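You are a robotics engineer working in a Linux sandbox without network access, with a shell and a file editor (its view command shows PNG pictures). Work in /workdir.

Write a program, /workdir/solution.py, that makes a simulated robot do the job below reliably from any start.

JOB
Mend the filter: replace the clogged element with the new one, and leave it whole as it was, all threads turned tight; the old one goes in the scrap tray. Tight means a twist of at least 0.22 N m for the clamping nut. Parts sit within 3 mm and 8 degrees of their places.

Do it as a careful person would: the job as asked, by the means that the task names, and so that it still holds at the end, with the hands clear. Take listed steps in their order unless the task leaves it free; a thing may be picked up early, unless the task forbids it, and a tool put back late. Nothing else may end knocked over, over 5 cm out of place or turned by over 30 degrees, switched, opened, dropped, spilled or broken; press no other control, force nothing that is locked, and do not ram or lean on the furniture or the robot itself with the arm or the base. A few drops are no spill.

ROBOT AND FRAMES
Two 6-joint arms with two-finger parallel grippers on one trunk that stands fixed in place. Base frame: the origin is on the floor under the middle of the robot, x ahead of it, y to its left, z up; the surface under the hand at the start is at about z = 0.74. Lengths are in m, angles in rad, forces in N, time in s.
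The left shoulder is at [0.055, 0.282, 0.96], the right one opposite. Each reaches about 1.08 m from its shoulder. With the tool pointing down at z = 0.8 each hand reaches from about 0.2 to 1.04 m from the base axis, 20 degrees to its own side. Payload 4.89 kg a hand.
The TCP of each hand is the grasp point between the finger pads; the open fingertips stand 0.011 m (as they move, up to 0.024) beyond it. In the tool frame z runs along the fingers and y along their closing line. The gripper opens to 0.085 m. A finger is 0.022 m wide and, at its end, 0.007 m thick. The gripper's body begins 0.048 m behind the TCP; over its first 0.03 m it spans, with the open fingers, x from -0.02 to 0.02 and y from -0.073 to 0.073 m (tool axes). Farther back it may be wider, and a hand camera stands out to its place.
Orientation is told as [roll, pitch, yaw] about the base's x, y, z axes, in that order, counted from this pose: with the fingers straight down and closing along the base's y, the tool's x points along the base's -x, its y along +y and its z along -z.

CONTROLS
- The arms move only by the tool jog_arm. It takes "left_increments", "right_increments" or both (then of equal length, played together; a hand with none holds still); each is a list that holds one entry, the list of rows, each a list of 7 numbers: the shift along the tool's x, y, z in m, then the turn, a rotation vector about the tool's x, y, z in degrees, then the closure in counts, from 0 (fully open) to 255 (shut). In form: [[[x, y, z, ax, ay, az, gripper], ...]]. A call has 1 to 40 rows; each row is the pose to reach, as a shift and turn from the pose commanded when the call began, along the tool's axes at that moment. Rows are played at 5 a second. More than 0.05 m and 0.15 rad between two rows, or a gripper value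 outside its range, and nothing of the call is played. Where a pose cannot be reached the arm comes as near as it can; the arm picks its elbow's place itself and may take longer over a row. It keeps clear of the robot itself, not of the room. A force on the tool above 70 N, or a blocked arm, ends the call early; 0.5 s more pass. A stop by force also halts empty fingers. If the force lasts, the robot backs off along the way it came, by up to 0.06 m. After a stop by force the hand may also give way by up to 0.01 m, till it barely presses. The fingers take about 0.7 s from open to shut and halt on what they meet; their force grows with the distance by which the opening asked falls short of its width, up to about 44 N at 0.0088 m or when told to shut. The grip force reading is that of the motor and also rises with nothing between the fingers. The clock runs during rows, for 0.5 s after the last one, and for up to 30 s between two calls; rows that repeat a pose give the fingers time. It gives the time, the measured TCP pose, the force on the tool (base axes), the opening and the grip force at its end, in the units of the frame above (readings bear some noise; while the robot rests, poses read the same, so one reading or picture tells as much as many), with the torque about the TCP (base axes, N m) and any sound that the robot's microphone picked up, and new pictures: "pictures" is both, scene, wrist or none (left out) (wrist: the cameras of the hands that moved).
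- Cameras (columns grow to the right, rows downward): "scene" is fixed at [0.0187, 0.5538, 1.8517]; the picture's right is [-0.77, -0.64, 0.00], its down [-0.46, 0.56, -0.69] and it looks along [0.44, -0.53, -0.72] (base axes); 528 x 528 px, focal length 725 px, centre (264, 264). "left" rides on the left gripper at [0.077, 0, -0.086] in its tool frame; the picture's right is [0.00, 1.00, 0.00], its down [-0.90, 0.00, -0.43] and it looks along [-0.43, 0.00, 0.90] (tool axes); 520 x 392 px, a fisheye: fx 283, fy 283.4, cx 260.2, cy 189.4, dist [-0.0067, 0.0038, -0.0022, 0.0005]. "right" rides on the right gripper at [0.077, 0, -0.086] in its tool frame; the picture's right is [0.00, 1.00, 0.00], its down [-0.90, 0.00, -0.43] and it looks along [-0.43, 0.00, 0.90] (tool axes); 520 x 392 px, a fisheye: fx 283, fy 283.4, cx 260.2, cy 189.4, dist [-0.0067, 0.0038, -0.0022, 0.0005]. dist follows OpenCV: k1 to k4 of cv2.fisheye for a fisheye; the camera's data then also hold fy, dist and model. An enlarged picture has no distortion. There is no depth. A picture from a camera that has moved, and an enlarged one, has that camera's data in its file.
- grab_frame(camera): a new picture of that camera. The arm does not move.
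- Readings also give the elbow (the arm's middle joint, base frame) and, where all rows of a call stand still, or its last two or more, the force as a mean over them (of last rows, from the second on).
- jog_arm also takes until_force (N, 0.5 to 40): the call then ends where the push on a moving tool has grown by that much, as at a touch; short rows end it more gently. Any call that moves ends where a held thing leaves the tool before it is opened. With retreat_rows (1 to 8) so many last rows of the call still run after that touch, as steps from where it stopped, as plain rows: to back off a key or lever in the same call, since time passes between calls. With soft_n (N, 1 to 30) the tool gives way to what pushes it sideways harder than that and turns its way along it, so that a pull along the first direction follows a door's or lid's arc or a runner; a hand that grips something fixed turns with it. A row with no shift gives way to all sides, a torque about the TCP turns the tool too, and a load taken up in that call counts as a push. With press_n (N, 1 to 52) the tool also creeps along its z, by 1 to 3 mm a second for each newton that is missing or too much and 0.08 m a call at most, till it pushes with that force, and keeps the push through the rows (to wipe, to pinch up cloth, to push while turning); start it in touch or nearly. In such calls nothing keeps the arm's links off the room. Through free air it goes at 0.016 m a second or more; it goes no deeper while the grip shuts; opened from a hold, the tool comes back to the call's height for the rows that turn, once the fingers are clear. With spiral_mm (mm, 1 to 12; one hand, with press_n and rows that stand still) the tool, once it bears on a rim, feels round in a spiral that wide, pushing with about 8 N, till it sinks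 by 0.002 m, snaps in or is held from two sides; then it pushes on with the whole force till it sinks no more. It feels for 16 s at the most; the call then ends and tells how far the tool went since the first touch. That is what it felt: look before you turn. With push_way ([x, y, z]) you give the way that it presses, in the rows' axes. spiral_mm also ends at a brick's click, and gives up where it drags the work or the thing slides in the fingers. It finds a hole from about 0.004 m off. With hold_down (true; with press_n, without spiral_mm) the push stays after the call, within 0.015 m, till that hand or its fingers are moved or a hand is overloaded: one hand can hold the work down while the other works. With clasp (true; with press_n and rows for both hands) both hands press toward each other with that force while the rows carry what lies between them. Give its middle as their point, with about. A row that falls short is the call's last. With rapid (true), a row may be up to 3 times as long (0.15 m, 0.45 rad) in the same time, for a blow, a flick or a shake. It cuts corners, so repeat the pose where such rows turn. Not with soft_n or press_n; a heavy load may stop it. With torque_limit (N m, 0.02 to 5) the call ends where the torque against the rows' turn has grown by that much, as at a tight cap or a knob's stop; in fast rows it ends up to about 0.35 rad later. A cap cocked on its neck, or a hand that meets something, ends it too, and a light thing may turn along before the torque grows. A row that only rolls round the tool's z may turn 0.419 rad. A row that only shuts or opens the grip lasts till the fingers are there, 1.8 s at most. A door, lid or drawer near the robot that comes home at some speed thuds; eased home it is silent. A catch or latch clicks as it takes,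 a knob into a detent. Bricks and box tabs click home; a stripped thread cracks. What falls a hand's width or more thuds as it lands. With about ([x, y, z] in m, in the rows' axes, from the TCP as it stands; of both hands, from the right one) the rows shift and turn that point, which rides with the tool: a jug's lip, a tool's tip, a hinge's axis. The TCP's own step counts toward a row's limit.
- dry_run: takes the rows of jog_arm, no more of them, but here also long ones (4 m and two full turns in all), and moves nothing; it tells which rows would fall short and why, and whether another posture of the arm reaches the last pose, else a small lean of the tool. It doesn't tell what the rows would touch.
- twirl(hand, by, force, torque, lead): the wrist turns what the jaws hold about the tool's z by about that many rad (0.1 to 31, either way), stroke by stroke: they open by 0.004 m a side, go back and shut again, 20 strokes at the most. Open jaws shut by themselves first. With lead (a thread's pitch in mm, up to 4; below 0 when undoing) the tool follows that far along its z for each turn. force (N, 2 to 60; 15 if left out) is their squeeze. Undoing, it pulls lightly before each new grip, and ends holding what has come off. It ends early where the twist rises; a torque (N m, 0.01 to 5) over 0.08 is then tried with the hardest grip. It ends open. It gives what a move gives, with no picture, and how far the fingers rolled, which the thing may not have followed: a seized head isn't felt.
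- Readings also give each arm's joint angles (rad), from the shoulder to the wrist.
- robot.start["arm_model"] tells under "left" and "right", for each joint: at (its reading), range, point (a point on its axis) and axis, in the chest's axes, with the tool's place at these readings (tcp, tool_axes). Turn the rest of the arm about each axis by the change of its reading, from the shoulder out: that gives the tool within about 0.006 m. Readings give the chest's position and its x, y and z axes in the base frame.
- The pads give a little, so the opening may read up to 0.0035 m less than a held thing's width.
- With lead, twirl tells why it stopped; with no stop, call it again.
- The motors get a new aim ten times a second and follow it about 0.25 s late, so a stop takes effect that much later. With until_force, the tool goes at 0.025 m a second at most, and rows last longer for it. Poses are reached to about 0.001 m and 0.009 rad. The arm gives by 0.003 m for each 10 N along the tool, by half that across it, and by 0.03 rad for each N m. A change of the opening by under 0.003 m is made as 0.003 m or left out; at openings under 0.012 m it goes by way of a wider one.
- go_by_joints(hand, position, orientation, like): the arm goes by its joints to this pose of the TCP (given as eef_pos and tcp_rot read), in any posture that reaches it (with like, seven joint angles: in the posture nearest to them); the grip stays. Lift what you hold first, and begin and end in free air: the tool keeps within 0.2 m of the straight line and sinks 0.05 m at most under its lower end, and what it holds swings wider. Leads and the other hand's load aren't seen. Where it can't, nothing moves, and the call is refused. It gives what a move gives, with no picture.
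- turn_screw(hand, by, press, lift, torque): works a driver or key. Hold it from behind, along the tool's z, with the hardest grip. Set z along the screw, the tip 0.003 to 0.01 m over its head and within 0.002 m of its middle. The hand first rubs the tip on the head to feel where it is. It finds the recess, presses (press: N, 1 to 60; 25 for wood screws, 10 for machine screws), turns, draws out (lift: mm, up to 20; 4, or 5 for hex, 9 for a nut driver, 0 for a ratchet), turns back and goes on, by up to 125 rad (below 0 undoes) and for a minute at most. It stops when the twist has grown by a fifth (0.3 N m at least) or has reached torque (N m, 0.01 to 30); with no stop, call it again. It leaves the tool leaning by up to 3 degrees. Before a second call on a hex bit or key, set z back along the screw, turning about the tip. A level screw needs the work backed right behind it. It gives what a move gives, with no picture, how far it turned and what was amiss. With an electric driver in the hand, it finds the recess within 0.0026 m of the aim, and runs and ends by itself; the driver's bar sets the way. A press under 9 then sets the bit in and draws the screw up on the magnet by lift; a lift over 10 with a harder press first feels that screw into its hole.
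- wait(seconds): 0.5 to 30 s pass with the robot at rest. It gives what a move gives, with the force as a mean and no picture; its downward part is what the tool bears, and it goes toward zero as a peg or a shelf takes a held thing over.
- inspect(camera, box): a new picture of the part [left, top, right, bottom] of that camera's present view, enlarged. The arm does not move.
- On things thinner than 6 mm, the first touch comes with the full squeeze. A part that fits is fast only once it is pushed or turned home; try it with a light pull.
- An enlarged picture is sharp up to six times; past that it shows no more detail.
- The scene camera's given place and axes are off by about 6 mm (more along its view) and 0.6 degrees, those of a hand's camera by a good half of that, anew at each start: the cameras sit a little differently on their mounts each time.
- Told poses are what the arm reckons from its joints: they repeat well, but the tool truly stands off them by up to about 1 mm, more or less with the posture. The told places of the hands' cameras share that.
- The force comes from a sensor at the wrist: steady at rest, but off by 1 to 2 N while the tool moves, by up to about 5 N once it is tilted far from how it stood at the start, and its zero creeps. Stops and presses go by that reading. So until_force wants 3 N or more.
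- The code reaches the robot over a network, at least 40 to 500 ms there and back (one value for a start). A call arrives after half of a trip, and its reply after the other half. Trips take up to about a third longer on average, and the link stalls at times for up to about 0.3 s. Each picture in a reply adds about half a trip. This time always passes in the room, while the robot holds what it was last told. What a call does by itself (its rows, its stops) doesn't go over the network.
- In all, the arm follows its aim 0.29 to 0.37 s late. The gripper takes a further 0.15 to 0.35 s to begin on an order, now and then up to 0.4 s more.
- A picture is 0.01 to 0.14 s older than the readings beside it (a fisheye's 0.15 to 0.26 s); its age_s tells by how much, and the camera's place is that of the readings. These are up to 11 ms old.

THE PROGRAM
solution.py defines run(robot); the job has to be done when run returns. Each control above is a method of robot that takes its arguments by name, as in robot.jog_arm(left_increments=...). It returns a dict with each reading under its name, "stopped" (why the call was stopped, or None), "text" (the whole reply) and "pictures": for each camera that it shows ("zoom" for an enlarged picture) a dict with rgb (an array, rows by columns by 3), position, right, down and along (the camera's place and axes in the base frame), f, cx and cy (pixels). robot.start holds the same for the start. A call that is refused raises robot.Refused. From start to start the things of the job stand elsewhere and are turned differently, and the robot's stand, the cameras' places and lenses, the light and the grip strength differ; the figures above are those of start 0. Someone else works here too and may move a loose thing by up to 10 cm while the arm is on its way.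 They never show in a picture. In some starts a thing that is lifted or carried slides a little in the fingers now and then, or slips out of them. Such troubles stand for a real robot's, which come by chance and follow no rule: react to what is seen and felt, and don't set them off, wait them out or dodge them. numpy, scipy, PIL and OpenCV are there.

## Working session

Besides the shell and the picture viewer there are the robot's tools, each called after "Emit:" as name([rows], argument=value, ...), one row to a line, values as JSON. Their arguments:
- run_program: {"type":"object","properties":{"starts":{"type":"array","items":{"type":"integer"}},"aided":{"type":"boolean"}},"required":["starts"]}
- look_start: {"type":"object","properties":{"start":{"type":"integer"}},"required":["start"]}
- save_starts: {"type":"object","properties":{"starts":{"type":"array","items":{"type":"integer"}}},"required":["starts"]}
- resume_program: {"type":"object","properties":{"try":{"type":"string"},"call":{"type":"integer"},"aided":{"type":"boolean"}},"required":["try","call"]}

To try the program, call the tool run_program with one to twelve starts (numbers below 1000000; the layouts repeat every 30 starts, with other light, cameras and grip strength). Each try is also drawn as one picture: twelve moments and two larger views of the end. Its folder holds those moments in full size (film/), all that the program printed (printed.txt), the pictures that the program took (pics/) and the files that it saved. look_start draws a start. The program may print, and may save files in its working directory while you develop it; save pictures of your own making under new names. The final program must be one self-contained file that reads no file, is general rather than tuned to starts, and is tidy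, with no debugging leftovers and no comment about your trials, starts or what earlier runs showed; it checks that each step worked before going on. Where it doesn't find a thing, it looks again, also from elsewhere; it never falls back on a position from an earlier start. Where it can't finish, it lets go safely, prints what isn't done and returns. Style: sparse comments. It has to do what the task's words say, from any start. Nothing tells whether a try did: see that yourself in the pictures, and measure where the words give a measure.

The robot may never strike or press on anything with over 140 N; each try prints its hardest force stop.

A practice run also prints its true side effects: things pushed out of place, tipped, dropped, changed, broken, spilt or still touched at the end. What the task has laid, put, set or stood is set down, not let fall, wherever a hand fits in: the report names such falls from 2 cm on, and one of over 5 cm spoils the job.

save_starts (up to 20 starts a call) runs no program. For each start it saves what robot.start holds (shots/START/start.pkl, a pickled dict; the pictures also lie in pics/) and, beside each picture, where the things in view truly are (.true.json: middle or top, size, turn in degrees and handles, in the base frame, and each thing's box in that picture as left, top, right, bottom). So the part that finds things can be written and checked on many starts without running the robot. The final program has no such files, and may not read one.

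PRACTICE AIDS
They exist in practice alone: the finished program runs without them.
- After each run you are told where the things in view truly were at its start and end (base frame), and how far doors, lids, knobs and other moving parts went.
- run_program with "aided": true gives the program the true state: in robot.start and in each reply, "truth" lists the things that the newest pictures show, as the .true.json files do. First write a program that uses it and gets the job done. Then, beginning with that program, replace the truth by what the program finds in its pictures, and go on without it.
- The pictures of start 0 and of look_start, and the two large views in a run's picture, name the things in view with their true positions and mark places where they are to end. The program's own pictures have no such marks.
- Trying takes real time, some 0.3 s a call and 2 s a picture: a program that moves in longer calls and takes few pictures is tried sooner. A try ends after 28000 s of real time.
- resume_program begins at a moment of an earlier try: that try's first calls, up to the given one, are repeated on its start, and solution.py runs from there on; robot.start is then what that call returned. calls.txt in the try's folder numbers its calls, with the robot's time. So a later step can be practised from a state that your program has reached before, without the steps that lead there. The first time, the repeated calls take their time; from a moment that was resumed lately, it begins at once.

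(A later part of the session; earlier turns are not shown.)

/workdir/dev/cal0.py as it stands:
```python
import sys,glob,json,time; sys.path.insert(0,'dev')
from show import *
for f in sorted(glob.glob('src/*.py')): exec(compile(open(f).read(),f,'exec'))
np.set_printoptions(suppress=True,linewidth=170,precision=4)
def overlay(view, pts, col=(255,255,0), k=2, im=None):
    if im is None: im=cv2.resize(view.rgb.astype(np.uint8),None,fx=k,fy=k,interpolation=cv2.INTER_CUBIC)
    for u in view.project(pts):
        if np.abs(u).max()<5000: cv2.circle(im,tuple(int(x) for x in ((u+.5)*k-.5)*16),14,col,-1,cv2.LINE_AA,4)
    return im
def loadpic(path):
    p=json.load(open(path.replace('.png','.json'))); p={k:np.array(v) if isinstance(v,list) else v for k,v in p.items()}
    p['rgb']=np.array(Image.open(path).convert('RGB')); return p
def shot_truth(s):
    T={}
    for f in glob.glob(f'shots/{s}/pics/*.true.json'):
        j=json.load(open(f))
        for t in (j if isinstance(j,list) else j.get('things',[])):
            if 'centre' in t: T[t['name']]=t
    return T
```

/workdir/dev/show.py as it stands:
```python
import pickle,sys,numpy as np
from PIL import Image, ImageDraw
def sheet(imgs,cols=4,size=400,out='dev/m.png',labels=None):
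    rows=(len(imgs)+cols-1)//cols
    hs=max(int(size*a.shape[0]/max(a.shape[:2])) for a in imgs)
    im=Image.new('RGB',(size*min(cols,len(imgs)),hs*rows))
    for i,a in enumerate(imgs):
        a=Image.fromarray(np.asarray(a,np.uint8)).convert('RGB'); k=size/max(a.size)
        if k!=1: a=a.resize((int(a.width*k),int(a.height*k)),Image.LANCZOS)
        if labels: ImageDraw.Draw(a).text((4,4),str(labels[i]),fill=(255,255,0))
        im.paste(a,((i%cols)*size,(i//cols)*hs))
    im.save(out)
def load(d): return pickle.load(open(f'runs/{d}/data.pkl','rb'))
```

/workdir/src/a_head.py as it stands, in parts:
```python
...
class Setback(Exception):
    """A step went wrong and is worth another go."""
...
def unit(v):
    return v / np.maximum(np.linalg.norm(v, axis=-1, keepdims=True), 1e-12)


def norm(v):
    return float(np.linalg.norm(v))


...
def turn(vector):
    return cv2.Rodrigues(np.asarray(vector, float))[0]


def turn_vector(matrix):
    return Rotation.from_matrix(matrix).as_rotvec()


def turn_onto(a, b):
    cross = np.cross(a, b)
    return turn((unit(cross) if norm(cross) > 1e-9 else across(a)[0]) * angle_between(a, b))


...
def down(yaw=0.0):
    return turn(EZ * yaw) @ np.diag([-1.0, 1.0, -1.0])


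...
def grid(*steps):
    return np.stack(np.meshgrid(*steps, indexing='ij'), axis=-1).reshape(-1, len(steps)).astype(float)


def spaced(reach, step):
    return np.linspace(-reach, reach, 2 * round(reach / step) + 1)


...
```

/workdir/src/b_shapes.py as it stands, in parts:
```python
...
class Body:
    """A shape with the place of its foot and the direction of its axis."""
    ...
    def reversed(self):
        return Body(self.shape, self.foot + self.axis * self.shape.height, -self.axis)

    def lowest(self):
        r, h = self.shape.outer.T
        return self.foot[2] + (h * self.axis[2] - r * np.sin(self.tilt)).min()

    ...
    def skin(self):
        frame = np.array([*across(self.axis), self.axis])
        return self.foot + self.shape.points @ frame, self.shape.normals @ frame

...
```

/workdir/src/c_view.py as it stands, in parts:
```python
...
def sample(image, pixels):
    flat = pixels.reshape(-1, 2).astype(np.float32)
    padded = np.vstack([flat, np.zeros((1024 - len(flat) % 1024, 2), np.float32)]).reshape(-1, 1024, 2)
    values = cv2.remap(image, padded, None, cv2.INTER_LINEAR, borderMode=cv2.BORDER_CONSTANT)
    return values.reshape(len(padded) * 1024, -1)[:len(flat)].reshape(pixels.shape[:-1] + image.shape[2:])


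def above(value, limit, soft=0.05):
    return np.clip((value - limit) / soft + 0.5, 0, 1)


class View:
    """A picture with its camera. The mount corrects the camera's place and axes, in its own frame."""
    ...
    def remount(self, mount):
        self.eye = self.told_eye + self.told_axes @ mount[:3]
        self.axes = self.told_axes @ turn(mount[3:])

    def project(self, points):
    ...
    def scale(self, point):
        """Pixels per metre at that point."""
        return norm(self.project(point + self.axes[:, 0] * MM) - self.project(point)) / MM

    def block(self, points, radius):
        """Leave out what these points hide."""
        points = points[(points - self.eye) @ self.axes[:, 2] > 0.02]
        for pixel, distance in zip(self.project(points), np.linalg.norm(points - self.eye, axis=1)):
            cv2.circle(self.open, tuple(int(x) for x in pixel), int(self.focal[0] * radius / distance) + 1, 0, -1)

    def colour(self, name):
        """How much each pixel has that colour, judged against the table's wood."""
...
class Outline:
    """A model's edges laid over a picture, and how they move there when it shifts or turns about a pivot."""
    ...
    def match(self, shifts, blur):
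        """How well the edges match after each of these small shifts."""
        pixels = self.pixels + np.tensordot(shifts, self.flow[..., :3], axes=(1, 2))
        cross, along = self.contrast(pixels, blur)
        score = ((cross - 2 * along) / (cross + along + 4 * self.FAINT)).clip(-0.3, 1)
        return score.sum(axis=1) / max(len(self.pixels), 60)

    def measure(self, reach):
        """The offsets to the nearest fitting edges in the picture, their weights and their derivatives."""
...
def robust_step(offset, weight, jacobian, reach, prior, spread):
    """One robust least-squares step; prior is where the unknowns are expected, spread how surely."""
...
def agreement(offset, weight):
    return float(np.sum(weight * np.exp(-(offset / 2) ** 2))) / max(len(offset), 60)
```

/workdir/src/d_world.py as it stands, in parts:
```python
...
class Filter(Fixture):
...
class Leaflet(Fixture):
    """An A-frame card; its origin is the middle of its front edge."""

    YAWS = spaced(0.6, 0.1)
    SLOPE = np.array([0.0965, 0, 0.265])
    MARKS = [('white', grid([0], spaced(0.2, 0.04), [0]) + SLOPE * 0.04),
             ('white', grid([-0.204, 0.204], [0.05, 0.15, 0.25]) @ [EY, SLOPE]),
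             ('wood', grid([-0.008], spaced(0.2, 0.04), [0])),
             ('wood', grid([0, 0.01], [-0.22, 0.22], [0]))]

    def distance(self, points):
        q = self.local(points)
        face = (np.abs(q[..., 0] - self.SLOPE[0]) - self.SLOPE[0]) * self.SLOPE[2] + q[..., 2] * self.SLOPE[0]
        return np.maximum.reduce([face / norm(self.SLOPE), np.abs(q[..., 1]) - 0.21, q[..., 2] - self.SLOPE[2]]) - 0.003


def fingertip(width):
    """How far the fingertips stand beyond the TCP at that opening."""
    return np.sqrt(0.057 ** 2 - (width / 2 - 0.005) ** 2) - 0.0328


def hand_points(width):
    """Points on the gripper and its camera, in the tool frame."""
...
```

```bash
cd /workdir; python3 - <<'E'
s=open('src/d_world.py').read()
s=s.replace("SLOPE = np.array([0.0965, 0, 0.265])","SLOPE = np.array([0.124, 0, 0.265])")
a=s.index("        face = (np.abs(q[..., 0] - self.SLOPE[0])"); b=s.index("def fingertip(")
s=s[:a]+'''        front = q @ unit(np.cross(self.SLOPE, EY))
        return np.maximum.reduce([front, q[..., 0] - 0.195, np.abs(q[..., 1]) - 0.21, q[..., 2] - self.SLOPE[2]]) - 0.003


class Part:
    """A loose part. It is gripped within its band of heights, that deep beyond the TCP when taken from above."""

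    def __init__(self, name, shape, colour, seat, band, depth, tilts):
        self.name, self.shape, self.colour = name, shape, colour
        self.seat, self.band, self.depth = seat, band, depth
        self.tilts = np.radians(tilts)
        self.two_ended = 180 not in tilts
        self.width = 2 * shape.radius
        self.body = None


class Bench:
    """What is known of the table and the things on it."""

    def __init__(self):
        self.table = TABLE_ABOUT
        self.filter = self.tray = self.leaflet = None
        self.nut = Part('clamping nut', NUT, 'black', Filter.NUT_SEAT, (0.0165, 0.0165), 0.011, (0, 50, 90, 180))
        self.washer = Part('sealing washer', WASHER, 'white', 0.136, (0.0045, 0.0045), 0.021, (0, 90))
        self.cover = Part('cover', COVER, 'green', Filter.BLOCK, (0.02, 0.074), 0.009, (0, 90, 180))
        self.retainer = Part('retainer', RETAINER, 'brown', 0.106, (0.011, 0.011), 0.02, (0, 90, 143, 180))
        self.old = Part('clogged element', ELEMENT, 'brown', 0.048, (0.012, 0.053), 0.02, (0, 90))
        self.new = Part('new element', ELEMENT, 'white', 0.048, (0.012, 0.053), 0.02, (0, 90))
        self.parts = [self.nut, self.washer, self.cover, self.retainer, self.old, self.new]

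    def seated(self, part):
        return Body(part.shape, self.filter.origin + EZ * part.seat)

    def on_rod(self, body):
        off = body.foot - self.filter.origin
        return norm(off[:2]) < 0.008 and off[2] > 0.03 and body.tilt < 0.5

    def things(self, but=None):
        bodies = [part.body for part in self.parts if part is not but]
        return [thing for thing in (self.filter, self.tray, self.leaflet, *bodies) if thing is not None]

    def distance(self, points, but=None):
        """How far the points are from the nearest thing on the table."""
        return np.minimum.reduce([thing.distance(points) for thing in self.things(but)])

    def room(self, points):
        """The least clearance of these points; the table may come a little nearer than the things."""
        return min(self.distance(points).min(), points[..., 2].min() - self.table + 0.003)

    def bears(self, body, part):
        """Whether a body could rest like that: on something, and in nothing."""
        points = body.skin()[0]
        gap = min(self.distance(points, but=part).min(), body.lowest() - self.table)
        return -0.005 < gap < 0.005


'''
tail=open('src/d_world.py').read()[b:]
open('src/d_world.py','w').write(s)
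open('src/e_hand.py','w').write("# ---------------------------------------------------------------- the arms\n\n"+tail)
E
cat >> src/e_hand.py <<'E'
class Pose:
    def __init__(self, position, rotation):
        self.position, self.rotation = np.array(position, float), rotation
        self.pointing = rotation[:, 2]

    def shifted(self, shift):
        return Pose(self.position + shift, self.rotation)

    def backed(self, distance):
        return self.shifted(-distance * self.pointing)

    def at_height(self, z):
        return Pose(at_height(self.position, z), self.rotation)

    def place(self, points):
        return self.position + points @ self.rotation.T

    def carry(self, body):
        return body.moved(self.position, self.rotation)

    def relate(self, body):
        return body.moved(-self.position).moved(0.0, self.rotation.T)

    def turn_to(self, other):
        return norm(turn_vector(self.rotation.T @ other.rotation))

    def steps_to(self, goal, step, long_way=False):
        """Evenly spaced poses up to the goal; the tool swings the short way and rolls either way round."""
        swing = turn_vector(turn_onto(self.pointing, goal.pointing))
        roll = turn_vector((turn(swing) @ self.rotation).T @ goal.rotation)[2]
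        roll -= long_way * np.copysign(2 * np.pi, roll)
        shift = goal.position - self.position
        count = int(max(norm(shift) / step, np.hypot(norm(swing), roll) / 0.13)) + 1
        return [Pose(self.position + shift * s, turn(swing * s) @ self.rotation @ turn(EZ * roll * s))
                for s in np.arange(1, count + 1) / count]


def pose_holding(held, rotation, foot):
    """The tool pose that has the held body's foot at that point."""
    return Pose(foot - rotation @ held.foot, rotation)


class Chain:
    """An arm's joints: which poses it reaches, and where its links then are."""

    def __init__(self, model, start):
        origin, frame = np.array(start['chest position']), np.array(start['chest axes'])
        self.used = [i for i, axis in enumerate(model['axis']) if norm(axis) > 0.5]
        self.rest, self.range, points, axes = (np.array(model[k])[self.used] for k in ('at', 'range', 'point', 'axis'))
        self.points, self.axes = origin + points @ frame, unit(axes @ frame)
        self.tcp, self.tool = origin + np.array(model['tcp']) @ frame, (np.array(model['tool_axes']) @ frame).T

    def forward(self, angles):
        rotation, shift, points, axes = np.eye(3), np.zeros(3), [], []
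        for point, axis, angle in zip(self.points, self.axes, angles - self.rest):
            points.append(rotation @ point + shift)
            axes.append(rotation @ axis)
            rotation = rotation @ turn(axis * angle)
            shift = points[-1] - rotation @ point
        return np.array(points), np.array(axes), Pose(rotation @ self.tcp + shift, rotation @ self.tool)

    def solve(self, angles, goal):
        """The angles next to these that reach the goal well away from a singular posture, or None."""
        for _ in range(20):
            points, axes, pose = self.forward(angles)
            error = np.r_[goal.position - pose.position, 0.3 * turn_vector(goal.rotation @ pose.rotation.T)]
            jacobian = np.c_[np.cross(axes, pose.position - points), 0.3 * axes].T
            if norm(error) < 2 * MM:
                within = (np.abs(angles - self.range.mean(axis=1)) < np.ptp(self.range, axis=1) / 2 + 0.01).all()
                return angles if within and np.linalg.svd(jacobian, compute_uv=False)[-1] > 0.035 else None
            step = np.linalg.solve(jacobian.T @ jacobian + 2e-4 * np.eye(len(angles)), jacobian.T @ error)
            angles = angles + step / max(1.0, np.abs(step).max() / 0.5)
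        return None

    def links(self, angles):
        """The middles of balls, 0.06 m in radius, that hold the arm from its elbow to its wrist."""
        points, axes, pose = self.forward(angles)
        line = [points[2], points[3], points[4], pose.backed(0.245).position, pose.backed(0.19).position]
        return np.vstack([np.linspace(a, b, 6) for a, b in zip(line, line[1:])])


class Arm:
    """One arm with its gripper and camera. Its bias takes the positions it tells to those of the bench."""

    def __init__(self, robot, side):
        self.robot, self.side = robot, side
        self.chain = Chain(robot.start['arm_model'][side], robot.start)
        self.home = Pose([0.42, 0.5 if side == 'left' else -0.5, 1.1], down())
        self.mount, self.bias, self.wood = np.zeros(6), np.zeros(3), None
        self.part = self.held = None
        self.grip = 0
        self.read(robot.start)
        self.aim = self.pose

    def read(self, reply):
        def reading(name):
            return np.array(reply[f'{self.side}_{name}'])

        rotation = Rotation.from_euler('xyz', reading('tcp_rot')).as_matrix() @ down()
        self.pose = Pose(reading('eef_pos') + self.bias, rotation)
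        self.angles = reading('joint angles')[self.chain.used]
        self.width, self.torque = float(reading('width')), reading('wrist_torque')
        self.stopped = reply['stopped'] or ''
        return reply

    def play(self, poses, opening=None, **options):
        """Go through the poses, and tell whether the arm got to the end unstopped."""
        if opening is not None:
            self.grip = int(np.clip(round(255 * (1 - opening / 0.085)), 0, 255))
        while poses:
            rows = []
            for pose in poses[:40]:
                shift = self.aim.rotation.T @ (pose.position - self.aim.position)
                rotation = turn_vector(self.aim.rotation.T @ pose.rotation)
                if norm(rotation) > 2.9:
                    break
                rows.append([*map(float, shift), *map(float, np.degrees(rotation)), self.grip])
            self.read(self.robot.jog_arm(**{f'{self.side}_increments': [rows]}, **options))
            self.aim, poses = poses[len(rows) - 1], poses[len(rows):]
            if self.aim.turn_to(self.pose) > 0.015:
                self.aim = Pose(self.aim.position, self.pose.rotation)
            if self.stopped or norm(self.aim.position - self.pose.position) > 0.004:
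                short, self.aim = not self.stopped, Pose(self.pose.position, self.aim.rotation)
                self.stopped = 'it fell short' if short else self.stopped
                break
        if self.part and (self.width < self.part.width - 0.006 or 'left the tool' in self.stopped):
            raise Setback(f'the {self.part.name} slipped out of the fingers')
        return not self.stopped

    def go(self, goal, step=0.04, opening=None, **options):
        poses = self.aim.steps_to(goal, step)
        return self.play(poses + [poses[-1]] * ('until_force' not in options), opening, **options)

    def shift(self, shift, step=0.02, **options):
        return self.go(self.aim.shifted(shift), step, **options)

    def settle(self, goal, tolerance=0.45 * MM):
        """Go to a nearby pose and take out what is left of the error."""
        self.go(goal, 0.02)
        for _ in range(4):
            error = goal.position - self.pose.position
            tilt = turn_vector(turn_onto(self.pose.pointing, goal.pointing))
            if norm(error[:2]) < tolerance and abs(error[2]) < 2 * tolerance and norm(tilt) < 0.008:
                break
            self.go(Pose(self.aim.position + 0.8 * error, turn(0.8 * tilt) @ self.aim.rotation))

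    def set_fingers(self, opening):
        self.play([self.aim] * 3, opening)

    def twirl(self, **options):
        reply = self.read(self.robot.twirl(hand=self.side, force=30, **options))
        self.aim = self.pose
        self.grip = 255 if 'still held' in self.stopped else round(255 * (1 - self.width / 0.085))
        return abs(reply.get('fingers rolled', 0))

    def view_of(self, picture):
        view = View({**picture, 'position': picture['position'] + self.bias}, self.mount, self.wood)
        if view.dist is not None:
            view.block(self.pose.place(hand_points(self.width)), 0.006)
            if self.held:
                view.block(self.pose.carry(self.held).skin()[0], 0.008)
        return view

    def picture(self):
        return self.view_of(self.robot.grab_frame(camera=self.side)['pictures'][self.side])

    def close_up(self, point, half):
        """An enlarged picture of what lies within half a span of the point."""
        lens = self.robot.start['pictures'][self.side]
        start = Arm.start_pose(self.robot, self.side)
        view, at = View(lens, self.mount), start.place((point - self.pose.position) @ self.pose.rotation)
        reach = np.clip(half * view.scale(at), 45, 190)
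        middle = np.clip(view.project(at), reach, view.size - reach)
        box = [int(x) for x in (*(middle - reach), *(middle + reach))]
        return self.view_of(self.robot.inspect(camera=self.side, box=box)['pictures']['zoom'])


E
python3 - <<'E'
s=open('/workdir/src/e_hand.py').read()
s=s.replace("""        self.aim = self.pose

    def read(""","""        self.aim = self.first_pose = self.pose
        self.lens = View(robot.start['pictures'][side], self.mount)

    def read(""")
a=s.index("        lens = self.robot.start['pictures']"); b=s.index("        box = [int(x)")
s=s[:a]+"""        self.lens.remount(self.mount)
        point = self.first_pose.place((point - self.pose.position) @ self.pose.rotation)
        reach = np.clip(half * self.lens.scale(point), 45, 190)
        middle = np.clip(self.lens.project(point), reach, self.lens.size - reach)
"""+s[b:]
open('/workdir/src/e_hand.py','w').write(s)
E
cat > src/f_fit.py <<'E'
# ---------------------------------------------------------------- measuring

def measure_all(views, model, pivot, reach):
    return (np.concatenate(rows) for rows in zip(*(Outline(v, model, pivot(v)).measure(reach) for v in views)))


def blur_for(view, point, step):
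    return int(np.clip(round(0.7 * step * view.scale(point)), 2, 7))


def calibrate(views, filter_):
    """The camera's mount and the filter's place, from pictures of it taken from several sides."""
    spread = np.r_[[0.004] * 3, [0.006] * 3, 0.03, 0.03, 1e-5, 0.1]
    state = np.r_[np.zeros(6), filter_.origin, filter_.yaw]
    expected = state.copy()

    def apply():
        for view in views:
            view.remount(state[:6])
        return Filter(state[6:9].copy(), state[9])

    for reach, step in ((0.018, 0.003), (0.006, 0.0015)):
        model, rows, found = apply(), [], []
        shifts = grid(*[spaced(reach, step)] * 3)
        for view in views:
            score = Outline(view, model, model.origin).match(shifts, blur_for(view, model.origin, step))
            rows.append(np.c_[-view.axes, np.zeros((3, 3)), np.eye(3), np.zeros(3)] / step)
            found.append(shifts[score.argmax()] / step)
        state += robust_step(np.concatenate(found), 3.0, np.vstack(rows), 0, expected - state, spread)
    for reach in (*REACHES, 3):
        model, rows = apply(), []
        for view in views:
            offset, weight, flow = Outline(view, model, view.eye).measure(reach)
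            yaw = flow[:, 5] + flow[:, :3] @ np.cross(EZ, view.eye - model.origin)
            rows.append((offset, weight, np.c_[-flow[:, :3] @ view.axes, -flow[:, 3:] @ view.axes, flow[:, :3], yaw]))
        offset, weight, jacobian = (np.concatenate(r) for r in zip(*rows))
        state += robust_step(offset, weight, jacobian, reach, expected - state, spread)
    return state[:6], apply(), agreement(offset, weight)


RESTING = np.array([0.01, 0.01, 0.0007, 0.01, 0.01, 0.3])
STACKED = np.array([0.001, 0.001, 0.004, 0.01, 0.01, 0.01])
GRIPPED = np.array([0.004, 0.0004, 0.003, 0.01, 0.08, 0.01])
LOOSE = np.array([0.01, 0.01, 0.006, 0.2, 0.2, 0.3])


def refine(body, views, spread, frame, pivot):
    """Move the body till its edges lie on the pictures'; spread is its freedom along and about the frame's axes."""
    basis, moved = np.kron(np.eye(2), frame), np.zeros(6)
    for reach in REACHES:
        rows = [Outline(view, body, pivot).measure(reach) for view in views]
        offset, weight, flow = (np.concatenate(r) for r in zip(*rows))
        step = robust_step(offset, weight, flow @ basis, reach, -moved, spread)
        shift, rotation = np.split(basis @ step, 2)
        body, pivot, moved = body.moved(shift, turn(rotation), pivot), pivot + shift, moved + step
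    return body, agreement(offset, weight)


def colour_share(body, view, colour, shifts=np.zeros((1, 3))):
    """How much of the side that faces the camera has that colour, after each of the shifts."""
    points, normals = body.skin()
    points = points[(normals * unit(view.eye - points)).sum(axis=1) > 0.4]
    return sample(view.colour(colour), view.project(points[::len(points) // 40 + 1] + shifts[:, None])).mean(axis=1)


def fit(part, views, guesses, shifts, step, spread, frame=np.eye(3), pinch=None, count=1):
    """Try each guess at each shift and refine the best few; gives (body, edge score, colour score), best first."""
    ranked = []
    for body in guesses:
        score = sum(Outline(view, body, body.middle).match(shifts, blur_for(view, body.middle, step))
                    + 0.3 * colour_share(body, view, part.colour, shifts) for view in views)
        ranked.append((score.max(), body.moved(shifts[score.argmax()])))
    found = []
    for _, body in sorted(ranked, key=lambda pair: -pair[0])[:count]:
        pivot = body.middle if pinch is None else body.foot + body.axis * pinch
        body, score = refine(body, views, spread, frame, pivot)
        body = body.reversed() if part.two_ended and pinch is None and body.axis[2] < 0 else body
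        found.append((body, score, np.mean([colour_share(body, view, part.colour) for view in views])))
    return sorted(found, key=lambda entry: -entry[1] - 0.2 * entry[2])


def convincing(edges, colour):
    return edges > 0.33 and colour > 0.08


def blobs(view, part, around, reach):
    """Places near a point, at the height of a lying part, where the part's colour stands out."""
    cell = 0.003
    steps = spaced(reach, cell)
    points = around + EZ * part.shape.radius + grid(steps, steps, [0])
    image = cv2.GaussianBlur(view.colour(part.colour), (0, 0), 1.0)
    share = sample(image, view.project(points)).reshape(len(steps), -1)
    size = 0.7 * part.shape.radius / cell
    strength = ndimage.gaussian_filter(share, size) - ndimage.gaussian_filter(share, 3 * size)
    peaks = (strength == ndimage.maximum_filter(strength, int(3 * size))) & (strength > 0.035)
    return list(zip(strength[peaks], points[peaks.ravel()]))


E
python3 - <<'E'
s=open('/workdir/src/f_fit.py').read()
a=s.index("def measure_all"); b=s.index("def blur_for")
open('/workdir/src/f_fit.py','w').write(s[:a]+s[b:])
E
cat > dev/t7.py <<'E'
exec(open('dev/cal0.py').read())
M=pickle.load(open('dev/mounts.pkl','rb')); rng=np.random.default_rng(0)
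for s in (1,2,3,5,6,9,13,15,20,23,24,29):
    D=load(f'017_start{s}'); o=at_height(D[0]['truth']['clamping nut']['centre'],.74)
    for h,ix in (('r',(1,2,3)),('l',(5,6,7))):
        t0=time.time(); V=[View(D[i]['pic'],np.zeros(6)) for i in ix]
        m,f,a=calibrate(V,Filter(o+[*rng.uniform(-.008,.008,2),0],rng.uniform(-.05,.05)))
        m0,o0=M.get((s,h),(np.zeros(6),o))
        print(s,h,np.round(m[:3]*1e3,1),np.round(np.degrees(m[3:]),2),'d',np.round((m-m0)[:3]*1e3,1),np.round((f.origin-o0)*1e3,2),'yaw %.2f'%np.degrees(f.yaw),round(a,2),'%.1fs'%(time.time()-t0))
        M[s,h]=(m,f.origin)
pickle.dump(M,open('dev/mounts2.pkl','wb'))
E
python3 dev/t7.py
```

```text
1 r [2.  2.8 2.1] [-0.04 -0.02  0.01] d [-0.2  0.1 -0. ] [ 0.01  0.01 -0.  ] yaw 0.17 0.75 1.2s
1 l [-1.4  0.5 -0.4] [ 0.16 -0.13  0.01] d [-0.  0. -0.] [ 0.01 -0.   -0.  ] yaw 0.05 0.76 1.1s
2 r [ 4.6  2.2 -0.1] [ 0.18 -0.14 -0.12] d [ 0.1  0.1 -0. ] [ 0.01 -0.01  0.  ] yaw -0.08 0.78 1.2s
2 l [ 2.5  1.2 -0.1] [-0.16 -0.41 -0.2 ] d [-0.3  0.  -0.1] [-0.02 -0.01  0.  ] yaw 0.23 0.76 1.1s
3 r [ 5.3  2.  -5.8] [-0.07 -0.02 -0.03] d [-0.3  0.  -0. ] [-0.03 -0.01  0.  ] yaw 0.22 0.76 1.2s
3 l [ 0.2  1.3 -1.8] [-0.07  0.05  0.03] d [-0.4  0.  -0.1] [-0.05  0.01  0.  ] yaw 0.27 0.75 1.2s
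5 r [-0.2  1.4 -1.8] [ 0.28 -0.36 -0.18] d [ 0.3  0.  -0.1] [ 0.   -0.01  0.  ] yaw -0.27 0.76 1.0s
5 l [1.6 0.1 2.5] [0.18 0.09 0.04] d [-0.1  0.  -0.1] [-0.02  0.02 -0.  ] yaw 0.06 0.76 1.0s
6 r [-0.2  1.2 -0.8] [ 0.01 -0.4  -0.22] d [-0.2  0.  -0.1] [ 0.02 -0.    0.  ] yaw 0.15 0.75 1.1s
6 l [2.5 0.9 0.3] [ 0.15 -0.14 -0.11] d [-0.5  0.  -0.1] [ 0. -0.  0.] yaw 0.39 0.76 1.1s
9 r [-3.5  0.9 -0.8] [-0.03  0.19  0.11] d [-0.3  0.  -0.1] [-0.  0.  0.] yaw 0.24 0.77 0.9s
9 l [-6.5 -3.  -0.6] [ 0.2  -0.2  -0.02] d [-6.5 -3.  -0.6] [-0.17  0.15  0.  ] yaw 0.16 0.78 0.9s
13 r [-2.8  1.2  1.4] [ 0.01 -0.26 -0.09] d [ 0.4  0.1 -0.1] [-0.  0. -0.] yaw -0.34 0.76 1.0s
13 l [ 2.9  0.  -2.1] [-0.05 -0.12 -0.16] d [ 0.1  0.1 -0. ] [ 0.04 -0.05  0.  ] yaw -0.10 0.73 0.9s
15 r [-2.9 -1.5 -1.7] [-0.09 -0.08 -0.02] d [-0.1  0.  -0.1] [-0. -0.  0.] yaw 0.08 0.76 1.1s
15 l [-0.2 -0.4 -1.3] [-0.14 -0.04 -0.02] d [-0.4  0.  -0.1] [ 0.01 -0.03  0.  ] yaw 0.31 0.77 1.2s
20 r [-0.5 -0.8  4. ] [-0.02  0.08  0.06] d [-0.4  0.1 -0.1] [ 0.01 -0.01 -0.  ] yaw 0.39 0.73 1.2s
20 l [-0.2  2.1  0.7] [0.02 0.02 0.05] d [0.4 0.1 0. ] [ 0.04 -0.02 -0.  ] yaw -0.24 0.73 1.2s
23 r [ -2.2   0.3 -10.1] [ 0.11 -0.2  -0.1 ] d [-0.4  0.  -0.1] [-0.02 -0.02  0.01] yaw 0.29 0.78 1.2s
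23 l [-2.8 -1.7 -2.6] [-0.11 -0.17 -0.05] d [-0.3  0.  -0.1] [-0.01 -0.01  0.  ] yaw 0.21 0.79 1.2s
24 r [ 0.7  0.  11.2] [ 0.15 -0.07 -0.02] d [-0.1  0.  -0. ] [-0.01 -0.01 -0.01] yaw 0.08 0.75 1.2s
24 l [-0.   0.1  2.9] [ 0.05 -0.03 -0.03] d [ 0.1  0.  -0.1] [-0.01 -0.01 -0.  ] yaw -0.06 0.72 1.3s
29 r [ 0.7 -0.8  6.8] [0.33 0.09 0.02] d [ 0.   0.  -0.1] [ 0.01 -0.   -0.  ] yaw -0.02 0.75 1.3s
29 l [-2.  -0.3  2.6] [0.17 0.77 0.31] d [ 0.2  0.  -0.1] [ 0.01 -0.03 -0.  ] yaw -0.11 0.75 1.3s
```

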